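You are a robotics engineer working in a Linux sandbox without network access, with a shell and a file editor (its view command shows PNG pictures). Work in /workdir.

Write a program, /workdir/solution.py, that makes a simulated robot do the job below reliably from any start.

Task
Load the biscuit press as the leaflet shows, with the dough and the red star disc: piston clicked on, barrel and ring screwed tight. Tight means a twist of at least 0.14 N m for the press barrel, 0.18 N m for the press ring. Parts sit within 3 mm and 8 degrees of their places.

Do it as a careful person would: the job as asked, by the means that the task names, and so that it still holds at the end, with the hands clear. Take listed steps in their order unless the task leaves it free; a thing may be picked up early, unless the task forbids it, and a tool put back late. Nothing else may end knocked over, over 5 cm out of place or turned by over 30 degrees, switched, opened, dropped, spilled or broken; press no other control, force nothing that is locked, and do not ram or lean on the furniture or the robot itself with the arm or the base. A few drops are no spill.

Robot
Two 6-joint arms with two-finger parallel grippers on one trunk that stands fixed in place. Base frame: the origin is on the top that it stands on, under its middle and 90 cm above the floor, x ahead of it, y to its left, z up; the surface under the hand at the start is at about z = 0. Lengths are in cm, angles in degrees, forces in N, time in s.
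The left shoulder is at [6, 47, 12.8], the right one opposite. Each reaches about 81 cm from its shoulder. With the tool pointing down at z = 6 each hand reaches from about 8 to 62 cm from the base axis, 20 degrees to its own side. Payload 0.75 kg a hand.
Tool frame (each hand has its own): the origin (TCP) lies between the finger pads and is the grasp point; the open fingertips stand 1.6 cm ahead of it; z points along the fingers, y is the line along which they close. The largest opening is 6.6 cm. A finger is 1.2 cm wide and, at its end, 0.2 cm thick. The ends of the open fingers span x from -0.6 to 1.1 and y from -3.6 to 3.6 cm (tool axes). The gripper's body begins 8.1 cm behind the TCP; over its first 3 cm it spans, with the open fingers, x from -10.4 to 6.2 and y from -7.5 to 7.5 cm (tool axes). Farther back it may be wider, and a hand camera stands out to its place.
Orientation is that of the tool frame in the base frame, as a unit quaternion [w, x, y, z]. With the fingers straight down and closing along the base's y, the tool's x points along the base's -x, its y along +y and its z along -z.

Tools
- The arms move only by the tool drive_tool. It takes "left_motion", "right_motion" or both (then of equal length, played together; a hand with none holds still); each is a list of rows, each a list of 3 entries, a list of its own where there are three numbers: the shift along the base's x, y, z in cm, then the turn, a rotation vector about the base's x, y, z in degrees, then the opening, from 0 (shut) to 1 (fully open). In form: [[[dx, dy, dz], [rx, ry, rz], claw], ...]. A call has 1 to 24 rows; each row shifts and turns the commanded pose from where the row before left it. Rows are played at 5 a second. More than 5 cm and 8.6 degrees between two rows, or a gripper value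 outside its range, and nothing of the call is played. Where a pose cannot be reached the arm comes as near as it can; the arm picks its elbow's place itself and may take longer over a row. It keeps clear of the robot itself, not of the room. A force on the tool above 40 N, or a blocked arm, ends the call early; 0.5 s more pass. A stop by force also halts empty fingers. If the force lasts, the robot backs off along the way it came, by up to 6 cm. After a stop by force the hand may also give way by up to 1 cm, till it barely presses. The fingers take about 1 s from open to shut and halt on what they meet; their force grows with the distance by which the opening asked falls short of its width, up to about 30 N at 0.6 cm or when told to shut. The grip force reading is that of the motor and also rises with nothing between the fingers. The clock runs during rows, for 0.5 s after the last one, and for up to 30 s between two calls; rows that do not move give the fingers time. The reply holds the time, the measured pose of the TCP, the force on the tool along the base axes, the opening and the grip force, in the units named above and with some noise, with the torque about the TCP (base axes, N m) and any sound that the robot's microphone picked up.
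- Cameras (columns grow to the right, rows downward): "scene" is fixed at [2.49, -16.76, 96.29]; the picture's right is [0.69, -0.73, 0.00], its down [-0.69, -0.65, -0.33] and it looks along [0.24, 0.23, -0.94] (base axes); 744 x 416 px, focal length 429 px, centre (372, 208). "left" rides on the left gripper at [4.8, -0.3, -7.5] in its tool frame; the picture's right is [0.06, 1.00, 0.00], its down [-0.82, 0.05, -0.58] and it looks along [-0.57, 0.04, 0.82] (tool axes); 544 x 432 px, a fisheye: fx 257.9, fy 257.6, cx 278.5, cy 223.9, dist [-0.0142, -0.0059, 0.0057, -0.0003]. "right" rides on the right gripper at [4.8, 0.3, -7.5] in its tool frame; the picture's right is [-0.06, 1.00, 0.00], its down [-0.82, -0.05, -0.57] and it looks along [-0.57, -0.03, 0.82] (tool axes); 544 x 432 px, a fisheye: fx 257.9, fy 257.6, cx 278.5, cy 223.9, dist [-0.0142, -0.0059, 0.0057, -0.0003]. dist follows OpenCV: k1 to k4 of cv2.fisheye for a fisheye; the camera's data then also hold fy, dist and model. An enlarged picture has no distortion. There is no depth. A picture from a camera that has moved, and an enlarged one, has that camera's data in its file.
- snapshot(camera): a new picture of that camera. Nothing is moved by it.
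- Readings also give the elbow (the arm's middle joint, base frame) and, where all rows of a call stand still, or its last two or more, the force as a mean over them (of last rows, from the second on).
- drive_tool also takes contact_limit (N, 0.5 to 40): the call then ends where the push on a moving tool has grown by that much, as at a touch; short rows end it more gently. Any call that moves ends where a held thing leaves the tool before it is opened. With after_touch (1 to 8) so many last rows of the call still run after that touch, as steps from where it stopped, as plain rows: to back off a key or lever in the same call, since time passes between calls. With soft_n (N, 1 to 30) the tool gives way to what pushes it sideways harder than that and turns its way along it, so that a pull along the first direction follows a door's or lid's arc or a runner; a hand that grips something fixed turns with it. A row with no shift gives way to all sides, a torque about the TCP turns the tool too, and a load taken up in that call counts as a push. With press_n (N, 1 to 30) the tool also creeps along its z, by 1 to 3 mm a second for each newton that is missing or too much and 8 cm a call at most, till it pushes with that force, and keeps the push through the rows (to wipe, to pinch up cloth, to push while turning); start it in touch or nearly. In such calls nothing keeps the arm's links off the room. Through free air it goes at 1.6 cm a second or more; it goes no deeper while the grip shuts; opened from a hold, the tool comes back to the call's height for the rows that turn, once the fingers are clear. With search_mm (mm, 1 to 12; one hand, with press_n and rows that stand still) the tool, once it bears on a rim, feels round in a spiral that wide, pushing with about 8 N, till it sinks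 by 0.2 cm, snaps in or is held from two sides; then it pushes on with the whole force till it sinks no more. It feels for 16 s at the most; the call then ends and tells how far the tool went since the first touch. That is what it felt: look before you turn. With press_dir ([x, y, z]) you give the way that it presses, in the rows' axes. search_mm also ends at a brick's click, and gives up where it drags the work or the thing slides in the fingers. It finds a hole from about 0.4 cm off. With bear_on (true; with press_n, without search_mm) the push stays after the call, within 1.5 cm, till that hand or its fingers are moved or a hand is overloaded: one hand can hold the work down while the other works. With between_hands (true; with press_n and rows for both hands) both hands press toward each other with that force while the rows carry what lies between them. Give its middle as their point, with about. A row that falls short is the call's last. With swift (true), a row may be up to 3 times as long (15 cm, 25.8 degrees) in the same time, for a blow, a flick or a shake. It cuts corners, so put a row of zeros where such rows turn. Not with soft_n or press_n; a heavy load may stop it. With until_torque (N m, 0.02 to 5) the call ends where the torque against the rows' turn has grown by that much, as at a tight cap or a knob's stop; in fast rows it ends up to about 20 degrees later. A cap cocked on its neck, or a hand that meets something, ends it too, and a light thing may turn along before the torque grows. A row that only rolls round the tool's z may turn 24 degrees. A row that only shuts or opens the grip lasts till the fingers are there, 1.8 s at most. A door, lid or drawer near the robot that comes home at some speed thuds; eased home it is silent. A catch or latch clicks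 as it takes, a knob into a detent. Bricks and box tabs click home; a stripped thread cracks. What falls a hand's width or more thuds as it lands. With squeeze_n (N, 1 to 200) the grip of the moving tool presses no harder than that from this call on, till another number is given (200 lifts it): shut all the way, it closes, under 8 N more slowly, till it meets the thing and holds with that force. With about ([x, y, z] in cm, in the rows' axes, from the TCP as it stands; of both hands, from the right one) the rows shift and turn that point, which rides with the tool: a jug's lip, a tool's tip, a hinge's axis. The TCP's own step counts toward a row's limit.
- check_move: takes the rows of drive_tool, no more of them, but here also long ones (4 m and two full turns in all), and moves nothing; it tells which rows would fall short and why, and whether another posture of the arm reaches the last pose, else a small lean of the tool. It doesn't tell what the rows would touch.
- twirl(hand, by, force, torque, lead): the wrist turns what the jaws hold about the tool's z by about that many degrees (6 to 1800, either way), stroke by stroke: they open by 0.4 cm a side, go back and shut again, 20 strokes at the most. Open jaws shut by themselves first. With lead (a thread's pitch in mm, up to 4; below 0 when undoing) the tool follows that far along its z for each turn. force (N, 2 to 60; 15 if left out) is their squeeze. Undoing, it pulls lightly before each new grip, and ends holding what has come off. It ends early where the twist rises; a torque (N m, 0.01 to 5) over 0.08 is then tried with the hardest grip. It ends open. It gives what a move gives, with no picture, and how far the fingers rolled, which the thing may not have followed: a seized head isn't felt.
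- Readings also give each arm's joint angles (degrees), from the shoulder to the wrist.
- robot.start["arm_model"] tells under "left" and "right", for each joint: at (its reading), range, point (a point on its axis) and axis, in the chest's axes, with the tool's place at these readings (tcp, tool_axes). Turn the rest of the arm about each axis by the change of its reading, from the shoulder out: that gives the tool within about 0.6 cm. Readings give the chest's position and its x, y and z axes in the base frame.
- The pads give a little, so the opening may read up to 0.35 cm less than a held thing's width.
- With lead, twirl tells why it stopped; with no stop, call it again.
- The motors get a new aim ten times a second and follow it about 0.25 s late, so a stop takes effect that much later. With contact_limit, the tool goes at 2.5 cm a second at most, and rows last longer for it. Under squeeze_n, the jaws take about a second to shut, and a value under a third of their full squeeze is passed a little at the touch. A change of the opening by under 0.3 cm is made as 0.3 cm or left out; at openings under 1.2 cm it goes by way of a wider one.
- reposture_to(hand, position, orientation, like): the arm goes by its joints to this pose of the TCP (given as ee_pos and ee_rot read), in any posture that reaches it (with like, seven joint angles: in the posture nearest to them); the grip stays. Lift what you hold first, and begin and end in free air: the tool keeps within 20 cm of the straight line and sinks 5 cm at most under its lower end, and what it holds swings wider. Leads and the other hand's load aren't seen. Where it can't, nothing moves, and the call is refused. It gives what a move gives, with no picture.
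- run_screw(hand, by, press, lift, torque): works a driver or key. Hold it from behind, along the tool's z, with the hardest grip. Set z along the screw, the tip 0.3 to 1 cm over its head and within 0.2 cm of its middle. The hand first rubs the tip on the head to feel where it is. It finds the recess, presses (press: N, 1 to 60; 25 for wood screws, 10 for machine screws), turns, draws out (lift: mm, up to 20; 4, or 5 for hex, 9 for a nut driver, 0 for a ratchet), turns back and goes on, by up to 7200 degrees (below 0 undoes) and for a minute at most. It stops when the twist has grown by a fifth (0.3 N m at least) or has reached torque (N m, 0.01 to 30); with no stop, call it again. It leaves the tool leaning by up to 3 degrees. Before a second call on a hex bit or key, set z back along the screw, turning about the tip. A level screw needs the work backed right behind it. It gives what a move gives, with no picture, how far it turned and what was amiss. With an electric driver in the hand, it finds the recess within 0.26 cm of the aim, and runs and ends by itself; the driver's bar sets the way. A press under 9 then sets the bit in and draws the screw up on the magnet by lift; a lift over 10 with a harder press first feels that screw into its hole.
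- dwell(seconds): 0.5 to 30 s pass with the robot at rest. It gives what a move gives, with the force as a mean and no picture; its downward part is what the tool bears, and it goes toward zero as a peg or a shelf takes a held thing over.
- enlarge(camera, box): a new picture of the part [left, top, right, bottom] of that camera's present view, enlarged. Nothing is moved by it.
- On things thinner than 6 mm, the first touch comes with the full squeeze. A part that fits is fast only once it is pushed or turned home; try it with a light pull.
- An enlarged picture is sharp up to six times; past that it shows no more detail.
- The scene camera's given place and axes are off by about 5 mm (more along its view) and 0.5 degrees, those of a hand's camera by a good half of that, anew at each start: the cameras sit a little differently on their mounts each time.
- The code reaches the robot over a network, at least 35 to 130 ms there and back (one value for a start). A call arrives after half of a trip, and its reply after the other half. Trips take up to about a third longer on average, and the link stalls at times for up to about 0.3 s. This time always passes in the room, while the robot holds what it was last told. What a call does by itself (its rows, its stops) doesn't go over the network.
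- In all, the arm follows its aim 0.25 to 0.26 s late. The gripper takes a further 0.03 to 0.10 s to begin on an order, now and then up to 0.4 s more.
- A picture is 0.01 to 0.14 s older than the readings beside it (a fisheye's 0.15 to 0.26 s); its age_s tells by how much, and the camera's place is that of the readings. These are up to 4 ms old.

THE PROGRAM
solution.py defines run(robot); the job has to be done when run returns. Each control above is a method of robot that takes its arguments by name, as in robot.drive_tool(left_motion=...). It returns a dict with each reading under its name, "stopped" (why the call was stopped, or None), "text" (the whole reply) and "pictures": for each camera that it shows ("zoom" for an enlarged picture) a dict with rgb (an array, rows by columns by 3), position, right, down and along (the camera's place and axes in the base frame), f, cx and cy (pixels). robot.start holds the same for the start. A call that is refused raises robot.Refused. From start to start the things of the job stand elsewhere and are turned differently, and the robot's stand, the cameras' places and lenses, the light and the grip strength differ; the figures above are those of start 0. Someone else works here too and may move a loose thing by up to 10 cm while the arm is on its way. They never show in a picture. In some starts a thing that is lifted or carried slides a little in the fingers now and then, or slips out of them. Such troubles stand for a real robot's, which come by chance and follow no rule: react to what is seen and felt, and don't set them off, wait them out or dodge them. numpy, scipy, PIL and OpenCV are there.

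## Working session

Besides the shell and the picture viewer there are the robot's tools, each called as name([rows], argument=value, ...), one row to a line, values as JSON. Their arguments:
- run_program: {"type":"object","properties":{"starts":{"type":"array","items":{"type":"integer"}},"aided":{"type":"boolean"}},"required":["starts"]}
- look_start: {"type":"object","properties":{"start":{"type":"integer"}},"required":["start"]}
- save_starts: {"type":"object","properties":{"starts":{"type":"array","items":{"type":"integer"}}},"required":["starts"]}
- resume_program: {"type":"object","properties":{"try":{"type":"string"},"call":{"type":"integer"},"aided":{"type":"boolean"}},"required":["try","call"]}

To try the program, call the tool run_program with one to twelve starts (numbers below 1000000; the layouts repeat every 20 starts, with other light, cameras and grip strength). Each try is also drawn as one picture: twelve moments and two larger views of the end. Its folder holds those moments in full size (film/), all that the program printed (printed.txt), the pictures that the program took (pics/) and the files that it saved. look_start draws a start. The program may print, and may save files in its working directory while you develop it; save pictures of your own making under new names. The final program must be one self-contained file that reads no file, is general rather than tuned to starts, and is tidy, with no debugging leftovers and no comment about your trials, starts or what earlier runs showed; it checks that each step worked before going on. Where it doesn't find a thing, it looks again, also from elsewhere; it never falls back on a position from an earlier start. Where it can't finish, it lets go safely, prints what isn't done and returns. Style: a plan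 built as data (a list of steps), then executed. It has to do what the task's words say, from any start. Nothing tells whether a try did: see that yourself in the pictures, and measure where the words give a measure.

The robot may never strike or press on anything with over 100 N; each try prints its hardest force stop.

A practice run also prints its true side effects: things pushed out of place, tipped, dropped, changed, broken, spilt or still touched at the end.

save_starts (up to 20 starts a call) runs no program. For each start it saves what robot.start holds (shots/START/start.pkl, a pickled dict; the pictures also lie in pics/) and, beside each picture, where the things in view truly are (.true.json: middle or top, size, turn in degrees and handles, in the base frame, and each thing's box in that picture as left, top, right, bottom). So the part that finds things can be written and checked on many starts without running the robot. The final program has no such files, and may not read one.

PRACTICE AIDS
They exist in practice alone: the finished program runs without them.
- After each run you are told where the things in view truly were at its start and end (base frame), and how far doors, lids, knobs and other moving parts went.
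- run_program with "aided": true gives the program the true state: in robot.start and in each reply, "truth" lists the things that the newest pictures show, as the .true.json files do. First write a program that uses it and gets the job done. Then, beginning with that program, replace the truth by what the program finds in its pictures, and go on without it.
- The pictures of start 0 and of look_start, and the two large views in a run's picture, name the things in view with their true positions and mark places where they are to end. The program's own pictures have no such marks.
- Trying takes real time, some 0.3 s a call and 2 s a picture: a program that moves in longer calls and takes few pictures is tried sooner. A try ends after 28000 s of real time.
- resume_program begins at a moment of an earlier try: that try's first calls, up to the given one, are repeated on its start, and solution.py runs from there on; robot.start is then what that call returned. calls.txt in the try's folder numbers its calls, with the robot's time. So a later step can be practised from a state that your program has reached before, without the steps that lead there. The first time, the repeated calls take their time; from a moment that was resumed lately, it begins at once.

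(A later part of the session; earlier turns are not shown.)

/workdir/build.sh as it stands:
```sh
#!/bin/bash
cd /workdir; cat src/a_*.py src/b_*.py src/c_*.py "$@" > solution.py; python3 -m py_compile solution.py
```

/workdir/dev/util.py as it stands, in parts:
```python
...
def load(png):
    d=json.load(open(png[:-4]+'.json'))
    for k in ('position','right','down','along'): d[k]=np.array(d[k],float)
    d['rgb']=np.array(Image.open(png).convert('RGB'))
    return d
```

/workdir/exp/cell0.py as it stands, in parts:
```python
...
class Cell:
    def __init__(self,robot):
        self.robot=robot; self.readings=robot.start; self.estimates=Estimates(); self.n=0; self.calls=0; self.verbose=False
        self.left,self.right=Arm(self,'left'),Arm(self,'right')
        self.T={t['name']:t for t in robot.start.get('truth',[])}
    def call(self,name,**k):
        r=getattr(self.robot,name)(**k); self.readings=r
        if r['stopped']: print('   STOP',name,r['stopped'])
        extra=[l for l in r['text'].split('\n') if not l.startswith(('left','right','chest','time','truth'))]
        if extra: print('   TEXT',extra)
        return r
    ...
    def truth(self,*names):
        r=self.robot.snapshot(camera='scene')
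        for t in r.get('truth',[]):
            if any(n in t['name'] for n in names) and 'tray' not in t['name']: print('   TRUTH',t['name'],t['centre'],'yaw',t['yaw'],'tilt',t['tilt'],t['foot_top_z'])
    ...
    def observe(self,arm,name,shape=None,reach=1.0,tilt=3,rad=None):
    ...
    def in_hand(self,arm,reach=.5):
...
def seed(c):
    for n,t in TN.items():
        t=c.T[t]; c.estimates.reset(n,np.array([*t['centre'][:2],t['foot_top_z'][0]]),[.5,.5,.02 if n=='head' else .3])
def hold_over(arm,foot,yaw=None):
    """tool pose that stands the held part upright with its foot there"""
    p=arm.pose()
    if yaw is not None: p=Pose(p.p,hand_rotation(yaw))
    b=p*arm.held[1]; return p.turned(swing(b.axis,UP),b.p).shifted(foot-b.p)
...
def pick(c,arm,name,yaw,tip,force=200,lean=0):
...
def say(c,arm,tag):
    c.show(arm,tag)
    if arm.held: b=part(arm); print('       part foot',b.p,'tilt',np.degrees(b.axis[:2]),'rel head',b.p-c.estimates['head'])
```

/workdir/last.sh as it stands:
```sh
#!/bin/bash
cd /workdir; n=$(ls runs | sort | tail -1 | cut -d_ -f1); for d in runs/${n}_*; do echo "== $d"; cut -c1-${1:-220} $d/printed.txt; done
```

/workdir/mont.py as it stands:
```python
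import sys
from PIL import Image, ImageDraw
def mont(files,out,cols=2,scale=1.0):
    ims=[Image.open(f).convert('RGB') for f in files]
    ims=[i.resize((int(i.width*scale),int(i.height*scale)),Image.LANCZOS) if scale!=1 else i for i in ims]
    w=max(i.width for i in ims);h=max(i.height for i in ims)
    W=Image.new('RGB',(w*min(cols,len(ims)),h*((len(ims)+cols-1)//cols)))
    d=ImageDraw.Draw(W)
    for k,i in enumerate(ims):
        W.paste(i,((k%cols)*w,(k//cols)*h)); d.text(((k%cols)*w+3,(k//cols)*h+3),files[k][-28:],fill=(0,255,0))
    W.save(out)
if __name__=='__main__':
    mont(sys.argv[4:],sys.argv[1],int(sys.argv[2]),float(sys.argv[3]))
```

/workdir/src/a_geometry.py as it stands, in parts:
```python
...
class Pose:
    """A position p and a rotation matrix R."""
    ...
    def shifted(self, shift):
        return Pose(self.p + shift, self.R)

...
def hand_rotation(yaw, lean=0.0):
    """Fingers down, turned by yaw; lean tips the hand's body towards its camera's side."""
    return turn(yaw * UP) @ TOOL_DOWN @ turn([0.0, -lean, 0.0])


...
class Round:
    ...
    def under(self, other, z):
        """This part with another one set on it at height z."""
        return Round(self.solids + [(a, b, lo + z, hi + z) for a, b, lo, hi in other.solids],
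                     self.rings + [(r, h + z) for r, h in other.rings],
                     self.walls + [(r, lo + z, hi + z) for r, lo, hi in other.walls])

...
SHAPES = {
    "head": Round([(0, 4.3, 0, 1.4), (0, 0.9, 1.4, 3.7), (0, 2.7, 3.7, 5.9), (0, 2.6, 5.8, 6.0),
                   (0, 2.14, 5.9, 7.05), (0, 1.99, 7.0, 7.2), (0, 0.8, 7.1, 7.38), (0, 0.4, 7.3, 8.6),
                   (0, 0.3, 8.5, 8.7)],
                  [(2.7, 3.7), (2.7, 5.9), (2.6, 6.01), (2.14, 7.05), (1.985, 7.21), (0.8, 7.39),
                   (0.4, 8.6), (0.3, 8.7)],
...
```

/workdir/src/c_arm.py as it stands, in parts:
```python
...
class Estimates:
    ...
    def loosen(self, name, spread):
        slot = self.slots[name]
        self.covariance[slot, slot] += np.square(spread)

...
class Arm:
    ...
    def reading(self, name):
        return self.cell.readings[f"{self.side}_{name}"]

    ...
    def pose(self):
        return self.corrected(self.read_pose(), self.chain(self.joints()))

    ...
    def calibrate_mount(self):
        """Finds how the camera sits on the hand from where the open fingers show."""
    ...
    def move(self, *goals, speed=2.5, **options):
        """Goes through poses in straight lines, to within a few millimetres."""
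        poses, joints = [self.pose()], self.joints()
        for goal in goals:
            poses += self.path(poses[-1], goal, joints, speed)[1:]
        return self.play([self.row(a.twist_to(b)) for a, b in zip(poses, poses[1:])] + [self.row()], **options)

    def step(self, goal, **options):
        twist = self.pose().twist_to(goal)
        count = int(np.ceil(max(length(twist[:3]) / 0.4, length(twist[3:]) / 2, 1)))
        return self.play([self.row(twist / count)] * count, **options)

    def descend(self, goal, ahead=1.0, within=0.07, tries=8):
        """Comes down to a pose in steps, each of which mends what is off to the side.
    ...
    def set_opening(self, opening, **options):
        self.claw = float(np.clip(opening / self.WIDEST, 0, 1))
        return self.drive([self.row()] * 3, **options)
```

```bash
cd /workdir && ./last.sh 200
```

```text
== runs/010_start3
   [1] fingers p [33.98 24.05 27.33] tilt [-0.45  0.55] match 0.98 seen 0.95
True [-0.13  0.1   0.11  0.03 -0.01 -0.1 ]
   [2] fingers p [28.12 -6.53 27.74] tilt [-0.29 -0.78] match 0.98 seen 0.98
True [-0.   -0.08 -0.17  0.02 -0.01  0.02]
   [3] head p [19.01  0.73 -0.32] tilt [-1.57 -0.73] match 0.80 seen 1.00
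      misfit [ 0.43  0.04 -0.32  0.73 -1.57] sd [0.02 0.02 0.05 0.31 0.28] True -> [18.3  0.5 -0. ]
   [4] piston p [24.94 17.88  0.78] tilt [0.19 0.06] match 0.79 seen 1.00
      misfit [-0.06 -0.12  0.38 -0.06  0.19] sd [0.02 0.02 0.05 0.39 0.4 ] True -> [24.95 17.96  0.72]
   [5] piston p [25.04 18.04  0.57] tilt [-0.    0.06] match 0.79 seen 1.00
      misfit [ 0.09  0.08 -0.15 -0.06 -0.  ] sd [0.02 0.02 0.03 0.23 0.23] True -> [24.99 18.04  0.65]
      settle [-0.2   0.12  4.24  0.23  1.34]
      settle [ 0.01 -0.18  1.97  0.18  0.25]
      settle [ 0.11 -0.03  1.04  0.11  0.11]
      settle [0.08 0.01 0.5  0.08 0.19]
      settle [-0.01  0.04  0.14  0.04  0.1 ]
      settle [-0.03  0.03  0.01  0.04  0.1 ]
   [6] piston p [25.   18.07  0.58] tilt [-0.2   0.01] match 0.79 seen 1.00
      misfit [ 0.    0.03 -0.06 -0.01 -0.2 ] sd [0.02 0.02 0.03 0.21 0.21] True -> [24.94 18.11  0.59]
      settle [-0.03  0.    1.95  0.03  0.03]
      settle [-0.01  0.11  0.97  0.11  0.24]
      settle [-0.02  0.03  0.52  0.04  0.41]
      settle [ 0.03 -0.09  0.27  0.1   0.13]
      settle [ 0.19 -0.19  0.24  0.27  0.85]
      settle [ 0.14 -0.14  0.24  0.2   0.7 ]
      settle [ 0.13 -0.13  0.24  0.18  0.6 ]
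      settle [ 0.04 -0.05  0.26  0.06  0.35]
      settle [ 0.04 -0.07  0.26  0.07  0.29]
      settle [ 0.07 -0.15  0.27  0.16  0.44]
      settle [ 0.09 -0.18  0.29  0.2   0.49]
at piston t 25.9 [25.11 17.92  3.06] lean [-0.39  0.6 ] F [-5.8, 5.4, 34.8] T [2.17, -2.66, -0.13] w 6.59 0.0
   STOP drive_tool stopped in row 3 (left hand): the force on the tool passed its limit at 40 N (the readings are from after the stop); the commanded pose is now the measured one
   TEXT ['stops so far: 1, the hardest at 40 N', 'stopped in row 3 (left hand): the force on the tool passed its limit at 40 N (the readings are from after the stop); the commanded pose is now the mea
closed t 27.9 [25.12 17.91  3.07] lean [-0.3   0.39] F [1.8, -4.1, 2.0] T [0.55, -0.13, 0.11] w 4.03 25.4
   TEXT ['stops so far: 1, the hardest at 40 N']
lifted t 29.4 [24.89 18.2   5.33] lean [ 0.19 -0.39] F [0.8, -1.0, -7.9] T [-0.23, -0.22, -0.04] w 4.03 25.6
   [7] held_piston p [24.86 18.24  2.86] tilt [ 0.38 -0.79] match 0.71 seen 0.94
      in hand: top [ 0.06 -0.    0.69] foot [0.05 0.02 2.49] axis [ 0.22 -0.48]
   TEXT ['stops so far: 1, the hardest at 40 N']
   [8] head p [18.32  0.69 -0.  ] tilt [-0.13 -0.52] match 0.84 seen 0.59
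      misfit [-0.07 -0.   -0.    0.52 -0.13] sd [0.02 0.02 0.05 0.35 0.28] True -> [18.35  0.62 -0.  ]
      settle [ 0.37 -0.11  4.11  0.38  1.48]
   TEXT ['stops so far: 1, the hardest at 40 N']
      settle [ 0.21 -0.11  2.59  0.24  0.61]
   TEXT ['stops so far: 1, the hardest at 40 N']
      settle [-0.14 -0.15  1.2   0.21  0.2 ]
   TEXT ['stops so far: 1, the hardest at 40 N']
      settle [0.01 0.07 0.38 0.06 0.56]
   TEXT ['stops so far: 1, the hardest at 40 N']
      settle [-0.09  0.06  0.11  0.11  0.33]
   TEXT ['stops so far: 1, the hardest at 40 N']
      settle [ 0.05 -0.15  0.03  0.16  0.43]
   TEXT ['stops so far: 1, the hardest at 40 N']
      settle [ 0.07 -0.07 -0.04  0.1   0.5 ]
   TEXT ['stops so far: 1, the hardest at 40 N']
      settle [ 0.08  0.12 -0.19  0.14  0.25]
   TEXT ['stops so far: 1, the hardest at 40 N']
      settle [ 0.02  0.15 -0.22  0.15  0.3 ]
   TEXT ['stops so far: 1, the hardest at 40 N']
      settle [-0.17  0.11 -0.23  0.2   0.3 ]
   TEXT ['stops so far: 1, the hardest at 40 N']
      settle [-0.07 -0.05 -0.26  0.08  0.18]
   TEXT ['stops so far: 1, the hardest at 40 N']
      settle [ 0.09 -0.12 -0.27  0.15  0.17]
   TEXT ['stops so far: 1, the hardest at 40 N']
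   [9] head p [18.42  0.64  0.07] tilt [-0.18 -0.18] match 0.83 seen 0.51
      misfit [ 0.05  0.    0.07  0.18 -0.18] sd [0.02 0.02 0.06 0.36 0.28] True -> [18.35  0.58 -0.  ]
   [10] held_piston p [18.41  0.46 10.16] tilt [-0.21  0.37] match 0.66 seen 0.94
      in hand: top [0.05 0.   0.71] foot [0.04 0.01 2.51] axis [ 0.28 -0.39]
      settle [ 0.07 -0.15  1.14  0.17  0.4 ]
   TEXT ['stops so far: 1, the hardest at 40 N']
      settle [-0.06  0.02  0.64  0.07  0.13]
   TEXT ['stops so far: 1, the hardest at 40 N']
      settle [-0.05  0.05  0.4   0.08  0.13]
   TEXT ['stops so far: 1, the hardest at 40 N']
      settle [-0.02  0.05  0.14  0.05  0.2 ]
   TEXT ['stops so far: 1, the hardest at 40 N']
      settle [ 0.    0.18 -0.07  0.18  0.26]
   TEXT ['stops so far: 1, the hardest at 40 N']
      settle [ 0.02  0.12 -0.09  0.12  0.15]
   TEXT ['stops so far: 1, the hardest at 40 N']
      settle [ 0.03 -0.01 -0.1   0.03  0.15]
over t 50.0 [18.44  0.57 11.41] lean [0.27 0.24] F [-2.4, 12.9, -2.6] T [0.0, -0.06, -0.05] w 4.03 25.8
       part foot [18.38  0.58  8.9 ] tilt [-0.02 -0.14] rel head [ 0.03 -0.01  8.9 ]
   TRUTH biscuit press head [18.4, 0.6, 4.4] yaw 19.0 tilt 0 [0.0, 8.7]
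   TRUTH press piston [18.5, 0.6, 9.7] yaw -43.0 tilt 0 [8.8, 10.6]
   TEXT ['stops so far: 1, the hardest at 40 N']
pressed 5 t 51.6 [18.5   0.31 11.15] lean [0.04 0.93] F [-0.9, 2.0, 9.4] T [0.2, 0.04, -0.01] w 4.03 25.7
       part foot [18.45  0.28  8.64] tilt [-0.24  0.54] rel head [ 0.11 -0.3   8.64]
   TEXT ['stops so far: 1, the hardest at 40 N']
pressed 10 t 53.2 [18.47  0.29 10.22] lean [0.15 0.81] F [0.3, -2.1, 5.3] T [0.36, 0.03, 0.02] w 4.03 26.3
       part foot [18.42  0.27  7.71] tilt [-0.14  0.43] rel head [ 0.07 -0.32  7.71]
   TEXT ['stops so far: 1, the hardest at 40 N']
pressed 15 t 54.8 [18.49  0.19 10.15] lean [-0.08  1.5 ] F [1.2, -2.9, 18.1] T [0.49, 0.15, -0.01] w 4.03 25.9
       part foot [18.45  0.14  7.64] tilt [-0.36  1.12] rel head [ 0.11 -0.45  7.65]
   TEXT ['heard: snap', 'stops so far: 1, the hardest at 40 N']
pressed 20 t 56.3 [18.53  0.14 10.07] lean [-0.08  1.96] F [-0.8, 0.1, 22.2] T [0.6, 0.18, -0.01] w 4.03 25.8
       part foot [18.48  0.07  7.56] tilt [-0.36  1.57] rel head [ 0.14 -0.52  7.57]
   TEXT ['stops so far: 1, the hardest at 40 N']
pressed 25 t 57.9 [18.6  -0.05  9.93] lean [-0.3   2.65] F [-0.3, 0.7, 28.0] T [0.62, 0.26, 0.02] w 4.05 26.0
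       part foot [18.57 -0.15  7.43] tilt [-0.58  2.26] rel head [ 0.22 -0.74  7.43]
   TEXT ['stops so far: 1, the hardest at 40 N']
pressed 30 t 59.4 [18.62 -0.12  9.48] lean [-0.53  3.22] F [-1.7, 5.6, 29.7] T [0.83, 0.27, 0.07] w 4.07 25.6
       part foot [18.6  -0.25  6.98] tilt [-0.82  2.83] rel head [ 0.25 -0.83  6.98]
   TRUTH biscuit press head [18.7, -0.2, 4.4] yaw 19.0 tilt 0 [0.0, 8.7]
   TRUTH press piston [18.6, -0.2, 8.4] yaw -43.0 tilt 0 [7.5, 9.3]
   TEXT ['stops so far: 1, the hardest at 40 N']
open t 61.0 [18.64  0.13  7.57] lean [0.02 1.61] F [0.5, -1.3, 12.2] T [-0.05, 0.08, -0.03] w 6.5 0.0
   TEXT ['stops so far: 1, the hardest at 40 N']
   TRUTH biscuit press head [18.7, -0.6, 4.4] yaw 19.0 tilt 0 [0.0, 8.7]
   TRUTH press piston [18.7, -0.6, 8.4] yaw -43.0 tilt 0 [7.5, 9.3]
   [11] head p [18.65 -0.61  0.23] tilt [-0.55 -0.16] match 0.71 seen 1.00
      misfit [ 0.23 -1.21  0.23  0.16 -0.55] sd [0.02 0.02 0.04 0.25 0.23] False -> [18.35  0.58 -0.  ]
```

```bash
cd /workdir
python3 - <<'EOF'
s=open('exp/cell0.py').read()
s=s.replace("""        if r['stopped']: print('   STOP',name,r['stopped'])
        extra=[l for l in r['text'].split('\\n') if not l.startswith(('left','right','chest','time','truth'))]""","""        self.log.append((name,k,{a:b for a,b in r.items() if a!='pictures'}))
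        if r['stopped']: print('   STOP',name,r['stopped'])
        extra=[l for l in r['text'].split('\\n') if not l.startswith(('left','right','chest','time','truth','stops so far','stopped'))]""")
s=s.replace("self.verbose=False","self.verbose=False; self.log=[]")
s+='''
def dump(c): pickle.dump((c.robot.start['arm_model'],c.log),open('log.pkl','wb'))
def push(c,arm,goal,force,step=.25,n=20):
    for i in range(n):
        p=arm.pose(); r=arm.step(Pose([*goal.p[:2],p.p[2]-step],goal.R)); say(c,arm,'  push')
        if r['stopped'] or 'snap' in r['text'] or arm.reading('ft_force')[2]>force: break
def relieve(c,arm,goal,n=20):
    for i in range(n):
        f=arm.reading('ft_force')[2]
        if f<2: break
        p=arm.pose(); arm.step(Pose([*goal.p[:2],p.p[2]+min(.4,f/25+.1)],goal.R)); say(c,arm,'  relieve')
'''
open('exp/cell0.py','w').write(s)
EOF
cat > exp/e3.py <<'EOF'
def run(robot):
    c=Cell(robot); seed(c); L,R=c.left,c.right; E=c.estimates
    for a in(L,R): print(a.calibrate_mount(),E[a.side+' mount'])
    R.move(Pose([22,-28,26],hand_rotation(0)))
    L.move(Pose(E['head']+[0,2,21],hand_rotation(0))); c.observe(L,'head',reach=1.5)
    pick(c,L,'piston',-80,.6)
    p=L.pose(); L.move(Pose([*p.p[:2],18],p.R),hold_over(L,E['head']+[0,0,14],0)); c.observe(L,'head',reach=.7)
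    L.descend(hold_over(L,E['head']+[0,0,10.5]),within=.15); c.observe(L,'head',reach=.4); c.in_hand(L)
    g=hold_over(L,E['head']+[0,0,9.0]); L.descend(g,ahead=2.2); say(c,L,'over')
    push(c,L,g,30); c.truth('piston','head'); relieve(c,L,g)
    L.set_opening(6.6); L.held=None; say(c,L,'open'); L.move(L.pose().shifted([0,0,6]),speed=1); c.truth('piston','head')
    HP=SHAPES['head'].under(SHAPES['piston'],7.5)
    E.loosen('head',[.3,.3,0]); c.observe(L,'head',shape=HP)
    pick(c,L,'barrel',0,10.3)
    p=L.pose(); L.move(Pose([*p.p[:2],25],p.R),hold_over(L,E['head']+[0,0,12.5],0)); c.observe(L,'head',shape=HP,reach=.7); c.in_hand(L)
    c.verbose=True
    g=hold_over(L,E['head']+[0,0,9.7]); L.descend(g,ahead=12); say(c,L,'over'); c.truth('barrel','head')
    push(c,L,g,9,n=25); c.truth('barrel','head')
    print('CALLS',len(c.log))
    for k in range(3):
        r=c.call('twirl',hand='left',by=360,lead=3,force=15); say(c,L,'twirl'); c.truth('barrel','head')
    dump(c)
EOF
./build.sh exp/cell0.py exp/e3.py
```

```text
(no output)
```

run_program(starts=[3], aided=true)

```text
start 3: the program ran to its end; ended at 154 s after 132 calls; force stops 0; side effects: none; picture: runs/011_start3/film.png
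truly, at the start (base frame, cm): biscuit press head middle [18.4, 0.6, 4.4], turned 19.0 degrees; dough roll middle [29.5, -13.9, 4.3], turned -43.0 degrees; star disc middle [21.0, -13.2, 1.9], turned -90.0 degrees; press piston middle [25.0, 18.0, 1.3], turned 3.0 degrees; press barrel middle [30.8, 24.8, 6.4], turned -82.0 degrees; press ring middle [18.6, 29.4, 1.3], turned -65.0 degrees; press parts tray middle [25.9, 24.1, 0.6], turned -82.0 degrees; press disc tray middle [26.0, -18.0, 0.7], turned -90.0 degrees; bar disc middle [31.0, -22.8, 1.9], turned -90.0 degrees; flower disc middle [21.0, -22.8, 1.9], turned -90.0 degrees; biscuit press leaflet middle [60.3, 11.2, 13.3], turned -89.0 degrees
truly, at the end (base frame, cm): biscuit press head middle [18.7, 1.3, 4.4], turned 15.0 degrees; dough roll middle [29.5, -13.9, 4.3], turned -43.0 degrees; star disc middle [21.0, -13.2, 1.9], turned -90.0 degrees; press piston middle [18.6, 1.3, 8.4], turned 76.0 degrees; press barrel middle [18.6, 1.3, 12.6], turned 54.0 degrees; press ring middle [18.7, 29.4, 1.3], turned -65.0 degrees; flower disc middle [21.0, -22.8, 1.9], turned -90.0 degrees; bar disc middle [31.0, -22.8, 1.9], turned -90.0 degrees; press disc tray middle [26.0, -18.0, 0.7], turned -90.0 degrees; press parts tray middle [25.9, 24.1, 0.6], turned -82.0 degrees; biscuit press leaflet middle [60.3, 11.2, 13.3], turned -89.0 degrees
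  6.72] tilt [0.01 0.17] rel head [-0.02  0.02  6.72]
  push t 113.1 [18.26  1.41 18.55] lean [0.05 0.05] F [-3.7, 12.0, 1.2] T [0.16, 0.22, -0.02] w 4.88 25.3
       part foot [18.34  1.38  6.72] tilt [-0.1   0.17] rel head [0.   0.01 6.72]
  push t 113.8 [18.27  1.4  18.55] lean [0.05 0.17] F [-4.7, 11.6, 4.0] T [0.56, 0.33, -0.02] w 4.88 25.5
       part foot [18.35  1.34  6.72] tilt [-0.1   0.28] rel head [ 0.01 -0.03  6.72]
  push t 114.6 [18.32  1.33 18.55] lean [0.05 0.17] F [-3.3, 9.1, 7.3] T [0.59, 0.09, 0.0] w 4.88 25.2
       part foot [18.4   1.27  6.73] tilt [-0.1   0.28] rel head [ 0.06 -0.1   6.73]
  push t 115.3 [18.42  1.28 18.51] lean [-0.06  0.29] F [-3.6, 13.7, 8.1] T [-0.06, 0.07, -0.01] w 4.88 25.5
       part foot [18.52  1.2   6.69] tilt [-0.22  0.4 ] rel head [ 0.19 -0.17  6.69]
  push t 116.1 [18.44  1.26 18.47] lean [-0.06  0.28] F [1.5, -6.4, 16.4] T [0.5, 0.11, 0.04] w 4.88 25.4
       part foot [18.54  1.18  6.65] tilt [-0.22  0.4 ] rel head [ 0.21 -0.19  6.64]
   TRUTH biscuit press head [18.4, 1.4, 4.4] yaw 19.0 tilt 0 [0.0, 8.7]
   TRUTH press barrel [18.4, 1.3, 12.8] yaw -80.0 tilt 1 [6.7, 18.9]
CALLS 105
   STOP twirl the force on the tool changed by as much as was asked; the commanded pose is now the measured one
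   TEXT ['fingers rolled: 230.0', 'strokes: 2']
twirl t 147.4 [18.51  1.13 21.85] lean [ 0.7 -1.6] F [-1.8, 7.1, -7.1] T [-0.32, -0.13, -0.01] w 6.57 0.1
       part foot [18.34  1.55 10.04] tilt [ 0.69 -1.79] rel head [ 0.01  0.18 10.04]
   TRUTH biscuit press head [18.7, 1.3, 4.4] yaw 15.0 tilt 0 [0.0, 8.7]
   TRUTH press barrel [18.6, 1.3, 12.6] yaw 54.0 tilt 0 [6.6, 18.6]
   STOP twirl the jaws are shut, and hold nothing
   TEXT ['fingers rolled: 0.0', 'strokes: 0']
twirl t 151.9 [18.56  1.17 21.88] lean [ 0.54 -1.65] F [2.6, -10.0, 2.8] T [0.19, 0.16, -0.04] w 0.0 20.0
       part foot [18.43  1.6  10.06] tilt [ 0.53 -1.84] rel head [ 0.09  0.23 10.06]
   TRUTH biscuit press head [18.7, 1.3, 4.4] yaw 15.0 tilt 0 [0.0, 8.7]
   TRUTH press barrel [18.6, 1.3, 12.6] yaw 54.0 tilt 0 [6.6, 18.6]
   STOP twirl the jaws are shut, and hold nothing
   TEXT ['fingers rolled: 0.0', 'strokes: 0']
twirl t 154.0 [18.56  1.17 21.9 ] lean [ 0.5  -1.49] F [1.6, -8.8, 1.9] T [0.13, 0.14, 0.02] w 0.0 20.2
       part foot [18.44  1.57 10.08] tilt [ 0.49 -1.68] rel head [ 0.1   0.2  10.08]
   TRUTH biscuit press head [18.7, 1.3, 4.4] yaw 15.0 tilt 0 [0.0, 8.7]
   TRUTH press barrel [18.6, 1.3, 12.6] yaw 54.0 tilt 0 [6.6, 18.6]
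```

```bash
cd /workdir; ./last.sh 400 | grep -v misfit | tail -n +10
```

```text
at piston t 22.0 [24.87 18.1   2.69] lean [0.4  0.07] F [-1.6, 2.1, 2.5] T [0.13, -0.04, -0.06] w 6.59 0.0
closed t 23.5 [24.89 18.12  2.68] lean [ 0.25 -0.1 ] F [-1.4, 2.4, 5.3] T [-0.1, 0.16, 0.05] w 4.07 25.9
lifted t 24.9 [24.64 18.44  4.87] lean [ 1.09 -1.29] F [0.9, -1.9, -8.3] T [-0.33, -0.12, 0.09] w 4.07 26.3
   [7] held_piston p [24.56 18.4   2.75] tilt [ 0.67 -1.28] match 0.68 seen 0.99
      in hand: top [-0.05  0.01  0.32] foot [-0.05  0.02  2.12] axis [ 0.1  -0.45]
   [8] head p [18.41  0.56  0.06] tilt [0.14 0.04] match 0.85 seen 0.64
   [9] head p [18.39  0.6   0.02] tilt [-0.06 -0.01] match 0.84 seen 0.52
   [10] held_piston p [18.32  0.53 10.71] tilt [-0.2   0.07] match 0.69 seen 0.99
      in hand: top [-0.05  0.01  0.32] foot [-0.06  0.02  2.12] axis [ 0.36 -0.49]
over t 49.4 [18.26  0.59 10.62] lean [0.48 0.35] F [1.7, -7.3, 1.6] T [0.12, 0.21, 0.01] w 4.07 26.1
       part foot [18.31  0.6   8.5 ] tilt [ 0.13 -0.15] rel head [-0.04  0.01  8.5 ]
  push t 50.1 [18.27  0.68 10.3 ] lean [0.36 0.47] F [1.5, -10.1, 2.1] T [0.25, 0.18, -0.01] w 4.07 25.7
       part foot [18.32  0.69  8.18] tilt [ 0.   -0.03] rel head [-0.03  0.1   8.18]
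  push t 50.9 [18.3   0.59 10.15] lean [0.24 0.81] F [1.5, -6.6, 2.8] T [0.31, 0.19, 0.08] w 4.07 25.6
       part foot [18.35  0.58  8.03] tilt [-0.11  0.31] rel head [ 0.   -0.01  8.03]
  push t 51.6 [18.3   0.6  10.12] lean [0.24 0.81] F [1.3, -3.6, 2.8] T [0.35, 0.23, 0.0] w 4.07 25.8
       part foot [18.35  0.6   8.  ] tilt [-0.11  0.31] rel head [0. 0. 8.]
  push t 52.4 [18.31  0.59  9.97] lean [0.24 0.58] F [-2.7, 6.6, 1.1] T [0.03, -0.05, 0.03] w 4.07 26.1
       part foot [18.36  0.59  7.85] tilt [-0.11  0.08] rel head [0.01 0.   7.85]
  push t 53.1 [18.31  0.62  9.83] lean [0.36 0.36] F [-2.5, 8.2, 1.4] T [-0.01, -0.1, -0.01] w 4.07 25.9
       part foot [18.36  0.63  7.71] tilt [-0.   -0.14] rel head [0.01 0.04 7.71]
  push t 53.9 [18.32  0.6   9.83] lean [0.36 0.35] F [-2.9, 12.7, 3.7] T [-0.02, -0.12, -0.05] w 4.07 25.9
       part foot [18.37  0.61  7.71] tilt [-0.   -0.14] rel head [0.02 0.02 7.71]
  push t 54.6 [18.32  0.57  9.82] lean [0.36 0.46] F [-2.6, 8.6, 7.9] T [0.43, 0.0, -0.02] w 4.07 25.7
       part foot [18.37  0.57  7.7 ] tilt [ 0.   -0.03] rel head [ 0.02 -0.02  7.7 ]
  push t 55.4 [18.34  0.45  9.8 ] lean [0.24 0.92] F [-0.9, -0.6, 13.2] T [0.48, 0.08, 0.0] w 4.07 26.3
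       part foot [18.39  0.44  7.68] tilt [-0.12  0.42] rel head [ 0.04 -0.15  7.68]
  push t 56.1 [18.34  0.45  9.79] lean [0.24 1.04] F [0.5, -4.2, 16.8] T [0.51, 0.08, 0.0] w 4.07 25.7
       part foot [18.39  0.43  7.67] tilt [-0.12  0.54] rel head [ 0.04 -0.16  7.67]
  push t 56.9 [18.34  0.46  9.78] lean [0.12 1.27] F [-2.2, 7.2, 14.0] T [-0.21, -0.04, 0.02] w 4.07 25.8
       part foot [18.4   0.44  7.66] tilt [-0.24  0.77] rel head [ 0.05 -0.16  7.66]
  push t 57.6 [18.34  0.47  9.78] lean [0.12 1.15] F [-1.4, 2.6, 15.7] T [-0.14, 0.0, 0.07] w 4.07 25.9
       part foot [18.4   0.45  7.66] tilt [-0.23  0.66] rel head [ 0.05 -0.14  7.66]
  push t 58.4 [18.34  0.48  9.77] lean [0.24 0.92] F [-3.1, 7.4, 15.6] T [-0.34, 0.0, 0.05] w 4.07 25.9
       part foot [18.39  0.47  7.65] tilt [-0.12  0.43] rel head [ 0.04 -0.12  7.65]
  push t 59.1 [18.34  0.49  9.75] lean [0.47 0.7 ] F [-2.7, 8.3, 16.5] T [-0.3, -0.11, 0.02] w 4.07 25.4
       part foot [18.38  0.49  7.63] tilt [0.11 0.2 ] rel head [ 0.03 -0.1   7.63]
  push t 59.9 [18.34  0.48  9.63] lean [0.47 0.7 ] F [1.9, -5.7, 22.6] T [0.31, 0.21, 0.08] w 4.07 26.1
       part foot [18.38  0.48  7.51] tilt [0.11 0.2 ] rel head [ 0.03 -0.12  7.51]
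   TEXT ['heard: snap']
  push t 60.6 [18.31  0.48  9.54] lean [0.24 0.58] F [2.4, -11.2, 25.3] T [0.33, 0.34, 0.09] w 4.05 25.3
       part foot [18.36  0.48  7.42] tilt [-0.12  0.08] rel head [ 0.01 -0.11  7.42]
   TRUTH biscuit press head [18.5, 0.4, 4.4] yaw 19.0 tilt 0 [0.0, 8.7]
   TRUTH press piston [18.4, 0.4, 8.4] yaw 80.0 tilt 0 [7.5, 9.3]
  relieve t 61.6 [18.31  0.48  9.54] lean [0.24 0.58] F [0.3, -4.5, 18.2] T [-0.23, 0.16, 0.09] w 4.05 25.6
       part foot [18.36  0.48  7.42] tilt [-0.12  0.08] rel head [ 0.01 -0.11  7.42]
  relieve t 62.6 [18.29  0.58  9.54] lean [0.47 0.35] F [2.0, -7.0, 12.9] T [-0.5, -0.18, 0.01] w 4.05 25.2
       part foot [18.33  0.59  7.42] tilt [ 0.11 -0.14] rel head [-0.02 -0.    7.42]
  relieve t 63.5 [18.24  0.85  9.53] lean [ 0.7  -0.33] F [0.6, -4.2, 9.2] T [-0.52, -0.14, -0.01] w 4.05 26.2
       part foot [18.27  0.88  7.41] tilt [ 0.34 -0.83] rel head [-0.08  0.29  7.41]
  relieve t 64.5 [18.23  0.89  9.52] lean [ 0.7  -0.45] F [1.8, -7.3, 9.3] T [-0.07, 0.32, -0.02] w 4.05 25.1
       part foot [18.26  0.93  7.4 ] tilt [ 0.35 -0.95] rel head [-0.09  0.34  7.4 ]
  relieve t 65.4 [18.22  0.88  9.52] lean [ 0.7  -0.45] F [-1.5, 6.6, 3.1] T [-0.45, 0.19, 0.02] w 4.05 25.3
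       part foot [18.25  0.92  7.4 ] tilt [ 0.35 -0.95] rel head [-0.1   0.33  7.4 ]
  relieve t 66.2 [18.28  0.81  9.52] lean [ 0.24 -0.34] F [0.7, -5.3, 8.1] T [0.4, 0.36, 0.0] w 4.05 25.2
       part foot [18.33  0.84  7.4 ] tilt [-0.11 -0.83] rel head [-0.02  0.25  7.4 ]
  relieve t 67.1 [18.33  0.66  9.5 ] lean [0.13 0.23] F [2.3, -8.4, 6.0] T [0.45, 0.04, -0.03] w 4.05 25.4
       part foot [18.39  0.67  7.38] tilt [-0.23 -0.27] rel head [0.03 0.08 7.38]
  relieve t 67.9 [18.34  0.64  9.5 ] lean [0.24 0.23] F [-1.3, 1.1, -2.0] T [0.15, -0.26, 0.0] w 4.03 25.4
       part foot [18.39  0.65  7.38] tilt [-0.11 -0.26] rel head [0.04 0.06 7.38]
open t 69.6 [18.25  0.6   9.52] lean [0.58 0.47] F [-1.5, 3.5, -2.5] T [-0.06, -0.13, 0.03] w 6.59 0.0
   TRUTH biscuit press head [18.4, 1.4, 4.4] yaw 18.0 tilt 0 [0.0, 8.7]
   TRUTH press piston [18.3, 1.3, 8.4] yaw 79.0 tilt 0 [7.5, 9.3]
   [11] head p [18.38  1.35  0.16] tilt [-0.57 -0.1 ] match 0.70 seen 1.00
   [12] barrel p [30.74 24.72  0.33] tilt [-0.02  0.02] match 0.75 seen 1.00
   [13] barrel p [30.8  24.77  0.32] tilt [-0.1  -0.02] match 0.73 seen 1.00
   [14] barrel p [30.7 24.8  0.3] tilt [ 0.05 -0.01] match 0.70 seen 1.00
at barrel t 86.2 [30.69 24.76 12.21] lean [ 0.11 -0.15] F [0.1, 0.4, 2.8] T [0.08, 0.16, 0.05] w 6.59 0.0
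closed t 87.8 [30.68 24.77 12.16] lean [ 0.11 -0.15] F [2.1, -0.9, 6.8] T [0.21, 0.34, 0.07] w 4.9 25.6
lifted t 89.1 [30.56 25.04 14.13] lean [ 1.28 -1.14] F [0.3, -1.8, -8.7] T [-0.13, -0.31, 0.0] w 4.9 25.7
   [15] held_barrel p [30.36 25.24  2.34] tilt [ 1.23 -1.01] match 0.76 seen 1.00
      in hand: top [-0.05 -0.   -0.17] foot [-0.08 -0.03 11.83] axis [0.13 0.12]
   [16] head p [18.55  1.42  0.03] tilt [-3.06 -0.43] match 0.68 seen 0.61
   [17] held_barrel p [18.86  1.44 13.28] tilt [-0.25 -0.4 ] match 0.83 seen 1.00
      in hand: top [-0.05 -0.   -0.17] foot [-0.08 -0.02 11.83] axis [0.16 0.11]
      settle [0.51 0.07 3.56 0.51 0.44]
      settle [ 0.03 -0.22  0.64  0.22  1.12]
      settle [-0.11  0.13  0.26  0.17  0.19]
      settle [-0.08  0.1  -0.04  0.13  0.18]
      settle [-0.   -0.08 -0.07  0.08  0.3 ]
      settle [ 0.06 -0.05 -0.04  0.07  0.3 ]
      settle [ 0.06 -0.05 -0.02  0.07  0.3 ]
      settle [-0.13  0.03  0.25  0.13  0.36]
      settle [-0.05  0.04  0.27  0.06  0.3 ]
      settle [0.02 0.15 0.39 0.16 0.05]
      settle [0.03 0.16 0.25 0.16 0.13]
over t 103.2 [18.37  1.32 21.72] lean [0.04 0.28] F [0.3, 2.0, 2.6] T [0.3, 0.18, -0.03] w 4.9 26.2
       part foot [18.44  1.23  9.9 ] tilt [-0.11  0.39] rel head [ 0.11 -0.14  9.9 ]
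   TRUTH biscuit press head [18.4, 1.4, 4.4] yaw 18.0 tilt 0 [0.0, 8.7]
   TRUTH press barrel [18.5, 1.2, 16.0] yaw -82.0 tilt 1 [9.9, 22.0]
  push t 104.1 [18.31  1.34 21.17] lean [ 0.04 -0.06] F [1.8, -4.9, 3.7] T [0.24, 0.2, 0.0] w 4.9 25.8
       part foot [18.38  1.32  9.35] tilt [-0.11  0.05] rel head [ 0.05 -0.05  9.35]
  push t 104.8 [18.25  1.33 20.76] lean [ 0.05 -0.29] F [2.5, -7.0, 3.3] T [0.26, 0.2, 0.05] w 4.9 25.9
       part foot [18.32  1.37  8.94] tilt [-0.11 -0.18] rel head [-0.01 -0.    8.94]
  push t 105.6 [18.25  1.29 20.44] lean [ 0.05 -0.29] F [2.5, -6.8, 3.3] T [0.33, 0.04, 0.02] w 4.9 25.5
       part foot [18.32  1.33  8.62] tilt [-0.11 -0.18] rel head [-0.01 -0.04  8.62]
  push t 106.3 [18.24  1.28 20.13] lean [ 0.05 -0.29] F [2.7, -9.1, 2.7] T [0.36, 0.03, 0.06] w 4.9 25.7
       part foot [18.31  1.31  8.31] tilt [-0.11 -0.18] rel head [-0.02 -0.06  8.31]
  push t 107.1 [18.34  1.32 19.71] lean [ 0.28 -0.29] F [3.3, -12.4, 2.8] T [0.37, -0.03, 0.0] w 4.9 25.8
       part foot [18.37  1.35  7.88] tilt [ 0.12 -0.17] rel head [ 0.04 -0.02  7.88]
  push t 107.8 [18.34  1.36 19.16] lean [ 0.39 -0.52] F [4.0, -17.6, 2.9] T [0.33, -0.01, 0.01] w 4.9 26.0
       part foot [18.34  1.45  7.33] tilt [ 0.24 -0.41] rel head [0.01 0.07 7.33]
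  push t 108.6 [18.28  1.42 18.57] lean [ 0.28 -0.52] F [4.4, -19.3, 0.7] T [0.32, 0.14, 0.03] w 4.9 26.0
       part foot [18.31  1.5   6.75] tilt [ 0.13 -0.4 ] rel head [-0.02  0.13  6.75]
  push t 109.3 [18.2   1.46 18.57] lean [0.17 0.05] F [4.9, -18.5, 4.2] T [0.55, 0.25, -0.02] w 4.88 25.4
       part foot [18.25  1.43  6.74] tilt [0.01 0.17] rel head [-0.08  0.06  6.74]
  push t 110.1 [18.21  1.45 18.56] lean [0.05 0.28] F [0.9, -4.0, -1.2] T [0.23, -0.05, 0.01] w 4.88 25.9
       part foot [18.29  1.36  6.74] tilt [-0.1  0.4] rel head [-0.05 -0.01  6.73]
  push t 110.8 [18.24  1.47 18.56] lean [0.17 0.17] F [-5.2, 13.0, -8.5] T [-0.31, -0.15, 0.01] w 4.88 24.9
       part foot [18.29  1.41  6.73] tilt [0.01 0.28] rel head [-0.04  0.04  6.73]
  push t 111.6 [18.25  1.46 18.59] lean [0.17 0.17] F [-3.6, 14.7, -6.3] T [0.02, -0.1, 0.04] w 4.88 25.2
       part foot [18.3   1.39  6.76] tilt [0.01 0.28] rel head [-0.03  0.02  6.76]
  push t 112.3 [18.26  1.42 18.55] lean [0.17 0.06] F [-4.4, 16.2, -3.6] T [-0.14, 0.13, 0.01] w 4.88 25.0
       part foot [18.31  1.39  6.72] tilt [0.01 0.17] rel head [-0.02  0.02  6.72]
  push t 113.1 [18.26  1.41 18.55] lean [0.05 0.05] F [-3.7, 12.0, 1.2] T [0.16, 0.22, -0.02] w 4.88 25.3
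       part foot [18.34  1.38  6.72] tilt [-0.1   0.17] rel head [0.   0.01 6.72]
  push t 113.8 [18.27  1.4  18.55] lean [0.05 0.17] F [-4.7, 11.6, 4.0] T [0.56, 0.33, -0.02] w 4.88 25.5
       part foot [18.35  1.34  6.72] tilt [-0.1   0.28] rel head [ 0.01 -0.03  6.72]
  push t 114.6 [18.32  1.33 18.55] lean [0.05 0.17] F [-3.3, 9.1, 7.3] T [0.59, 0.09, 0.0] w 4.88 25.2
       part foot [18.4   1.27  6.73] tilt [-0.1   0.28] rel head [ 0.06 -0.1   6.73]
  push t 115.3 [18.42  1.28 18.51] lean [-0.06  0.29] F [-3.6, 13.7, 8.1] T [-0.06, 0.07, -0.01] w 4.88 25.5
       part foot [18.52  1.2   6.69] tilt [-0.22  0.4 ] rel head [ 0.19 -0.17  6.69]
  push t 116.1 [18.44  1.26 18.47] lean [-0.06  0.28] F [1.5, -6.4, 16.4] T [0.5, 0.11, 0.04] w 4.88 25.4
       part foot [18.54  1.18  6.65] tilt [-0.22  0.4 ] rel head [ 0.21 -0.19  6.64]
   TRUTH biscuit press head [18.4, 1.4, 4.4] yaw 19.0 tilt 0 [0.0, 8.7]
   TRUTH press barrel [18.4, 1.3, 12.8] yaw -80.0 tilt 1 [6.7, 18.9]
CALLS 105
   STOP twirl the force on the tool changed by as much as was asked; the commanded pose is now the measured one
   TEXT ['fingers rolled: 230.0', 'strokes: 2']
twirl t 147.4 [18.51  1.13 21.85] lean [ 0.7 -1.6] F [-1.8, 7.1, -7.1] T [-0.32, -0.13, -0.01] w 6.57 0.1
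       part foot [18.34  1.55 10.04] tilt [ 0.69 -1.79] rel head [ 0.01  0.18 10.04]
   TRUTH biscuit press head [18.7, 1.3, 4.4] yaw 15.0 tilt 0 [0.0, 8.7]
   TRUTH press barrel [18.6, 1.3, 12.6] yaw 54.0 tilt 0 [6.6, 18.6]
   STOP twirl the jaws are shut, and hold nothing
   TEXT ['fingers rolled: 0.0', 'strokes: 0']
twirl t 151.9 [18.56  1.17 21.88] lean [ 0.54 -1.65] F [2.6, -10.0, 2.8] T [0.19, 0.16, -0.04] w 0.0 20.0
       part foot [18.43  1.6  10.06] tilt [ 0.53 -1.84] rel head [ 0.09  0.23 10.06]
   TRUTH biscuit press head [18.7, 1.3, 4.4] yaw 15.0 tilt 0 [0.0, 8.7]
   TRUTH press barrel [18.6, 1.3, 12.6] yaw 54.0 tilt 0 [6.6, 18.6]
   STOP twirl the jaws are shut, and hold nothing
   TEXT ['fingers rolled: 0.0', 'strokes: 0']
twirl t 154.0 [18.56  1.17 21.9 ] lean [ 0.5  -1.49] F [1.6, -8.8, 1.9] T [0.13, 0.14, 0.02] w 0.0 20.2
       part foot [18.44  1.57 10.08] tilt [ 0.49 -1.68] rel head [ 0.1   0.2  10.08]
   TRUTH biscuit press head [18.7, 1.3, 4.4] yaw 15.0 tilt 0 [0.0, 8.7]
   TRUTH press barrel [18.6, 1.3, 12.6] yaw 54.0 tilt 0 [6.6, 18.6]
```

View /workdir/runs/011_start3/film.png

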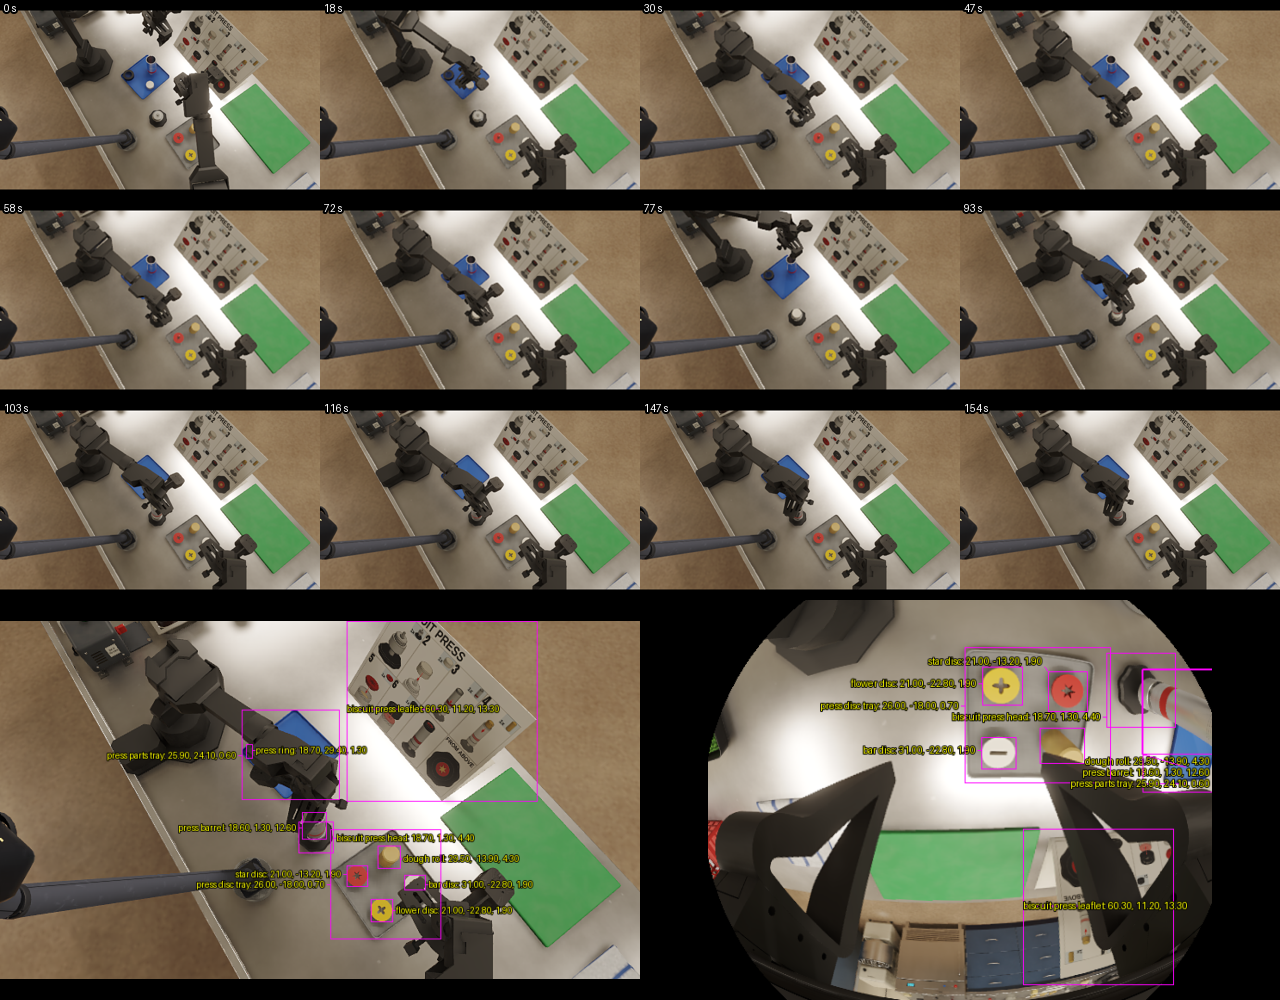

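```bash
cd /workdir && python3 mont.py pics/m.png 4 0.7 runs/011_start3/o0{06,07,08,09,11,14,15,16}*.jpg; tail -42 runs/011_start3/calls.txt | head -42 | tr '\n' ';'; python3 -c "
import pickle
m,L=pickle.load(open('runs/011_start3/log.pkl','rb'))
print(L[105][2]['text'])"
```

```text
91 87.8 s drive_tool;92 89.1 s drive_tool;93 89.2 s enlarge;94 93.3 s drive_tool;95 93.4 s enlarge;96 93.6 s enlarge;97 95.4 s drive_tool;98 96.3 s drive_tool;99 97.2 s drive_tool;100 97.9 s drive_tool;101 98.7 s drive_tool;102 99.4 s drive_tool;103 100.2 s drive_tool;104 100.9 s drive_tool;105 101.7 s drive_tool;106 102.4 s drive_tool;107 103.2 s drive_tool;108 103.2 s snapshot;109 104.1 s drive_tool;110 104.8 s drive_tool;111 105.6 s drive_tool;112 106.3 s drive_tool;113 107.1 s drive_tool;114 107.8 s drive_tool;115 108.6 s drive_tool;116 109.3 s drive_tool;117 110.1 s drive_tool;118 110.8 s drive_tool;119 111.6 s drive_tool;120 112.3 s drive_tool;121 113.1 s drive_tool;122 113.8 s drive_tool;123 114.6 s drive_tool;124 115.3 s drive_tool;125 116.1 s drive_tool;126 116.1 s snapshot;127 147.4 s twirl;128 147.4 s snapshot;129 151.9 s twirl;130 151.9 s snapshot;131 154.0 s twirl;132 154.1 s snapshot;time: 147.4
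left_ee_pos: [18.68, 1.0, 21.61]
left_ee_rot: [-0.02, 0.875, -0.483, -0.004]
left_ft_force: [-1.8, 7.1, -7.1]
left_torque: [-0.32, -0.13, -0.01]
left_grip_width: 6.57
left_grip_force: 0.1
left_joint angles: [75.1, 26.5, 0.0, 54.7, -1.3, 100.7, -163.0]
left_elbow: [10.8, 28.89, 36.99]
right_ee_pos: [21.92, -28.37, 26.7]
right_ee_rot: [0.002, 0.0, 1.0, 0.003]
right_ft_force: [0.4, -0.5, -0.6]
right_torque: [-0.04, -0.04, 0.01]
right_grip_width: 6.59
right_grip_force: 0.0
right_joint angles: [49.3, -21.4, 0.0, 104.2, 0.2, 96.8, 49.3]
right_elbow: [2.5, -51.1, 42.92]
chest position: [-0.0, 0.0, 12.8]
chest axes: [[1.0, 0.0, 0.0], [0.0, 1.0, 0.0], [0.0, 0.0, 1.0]]
stopped: the force on the tool changed by as much as was asked; the commanded pose is now the measured one
fingers rolled: 230.0
strokes: 2
```

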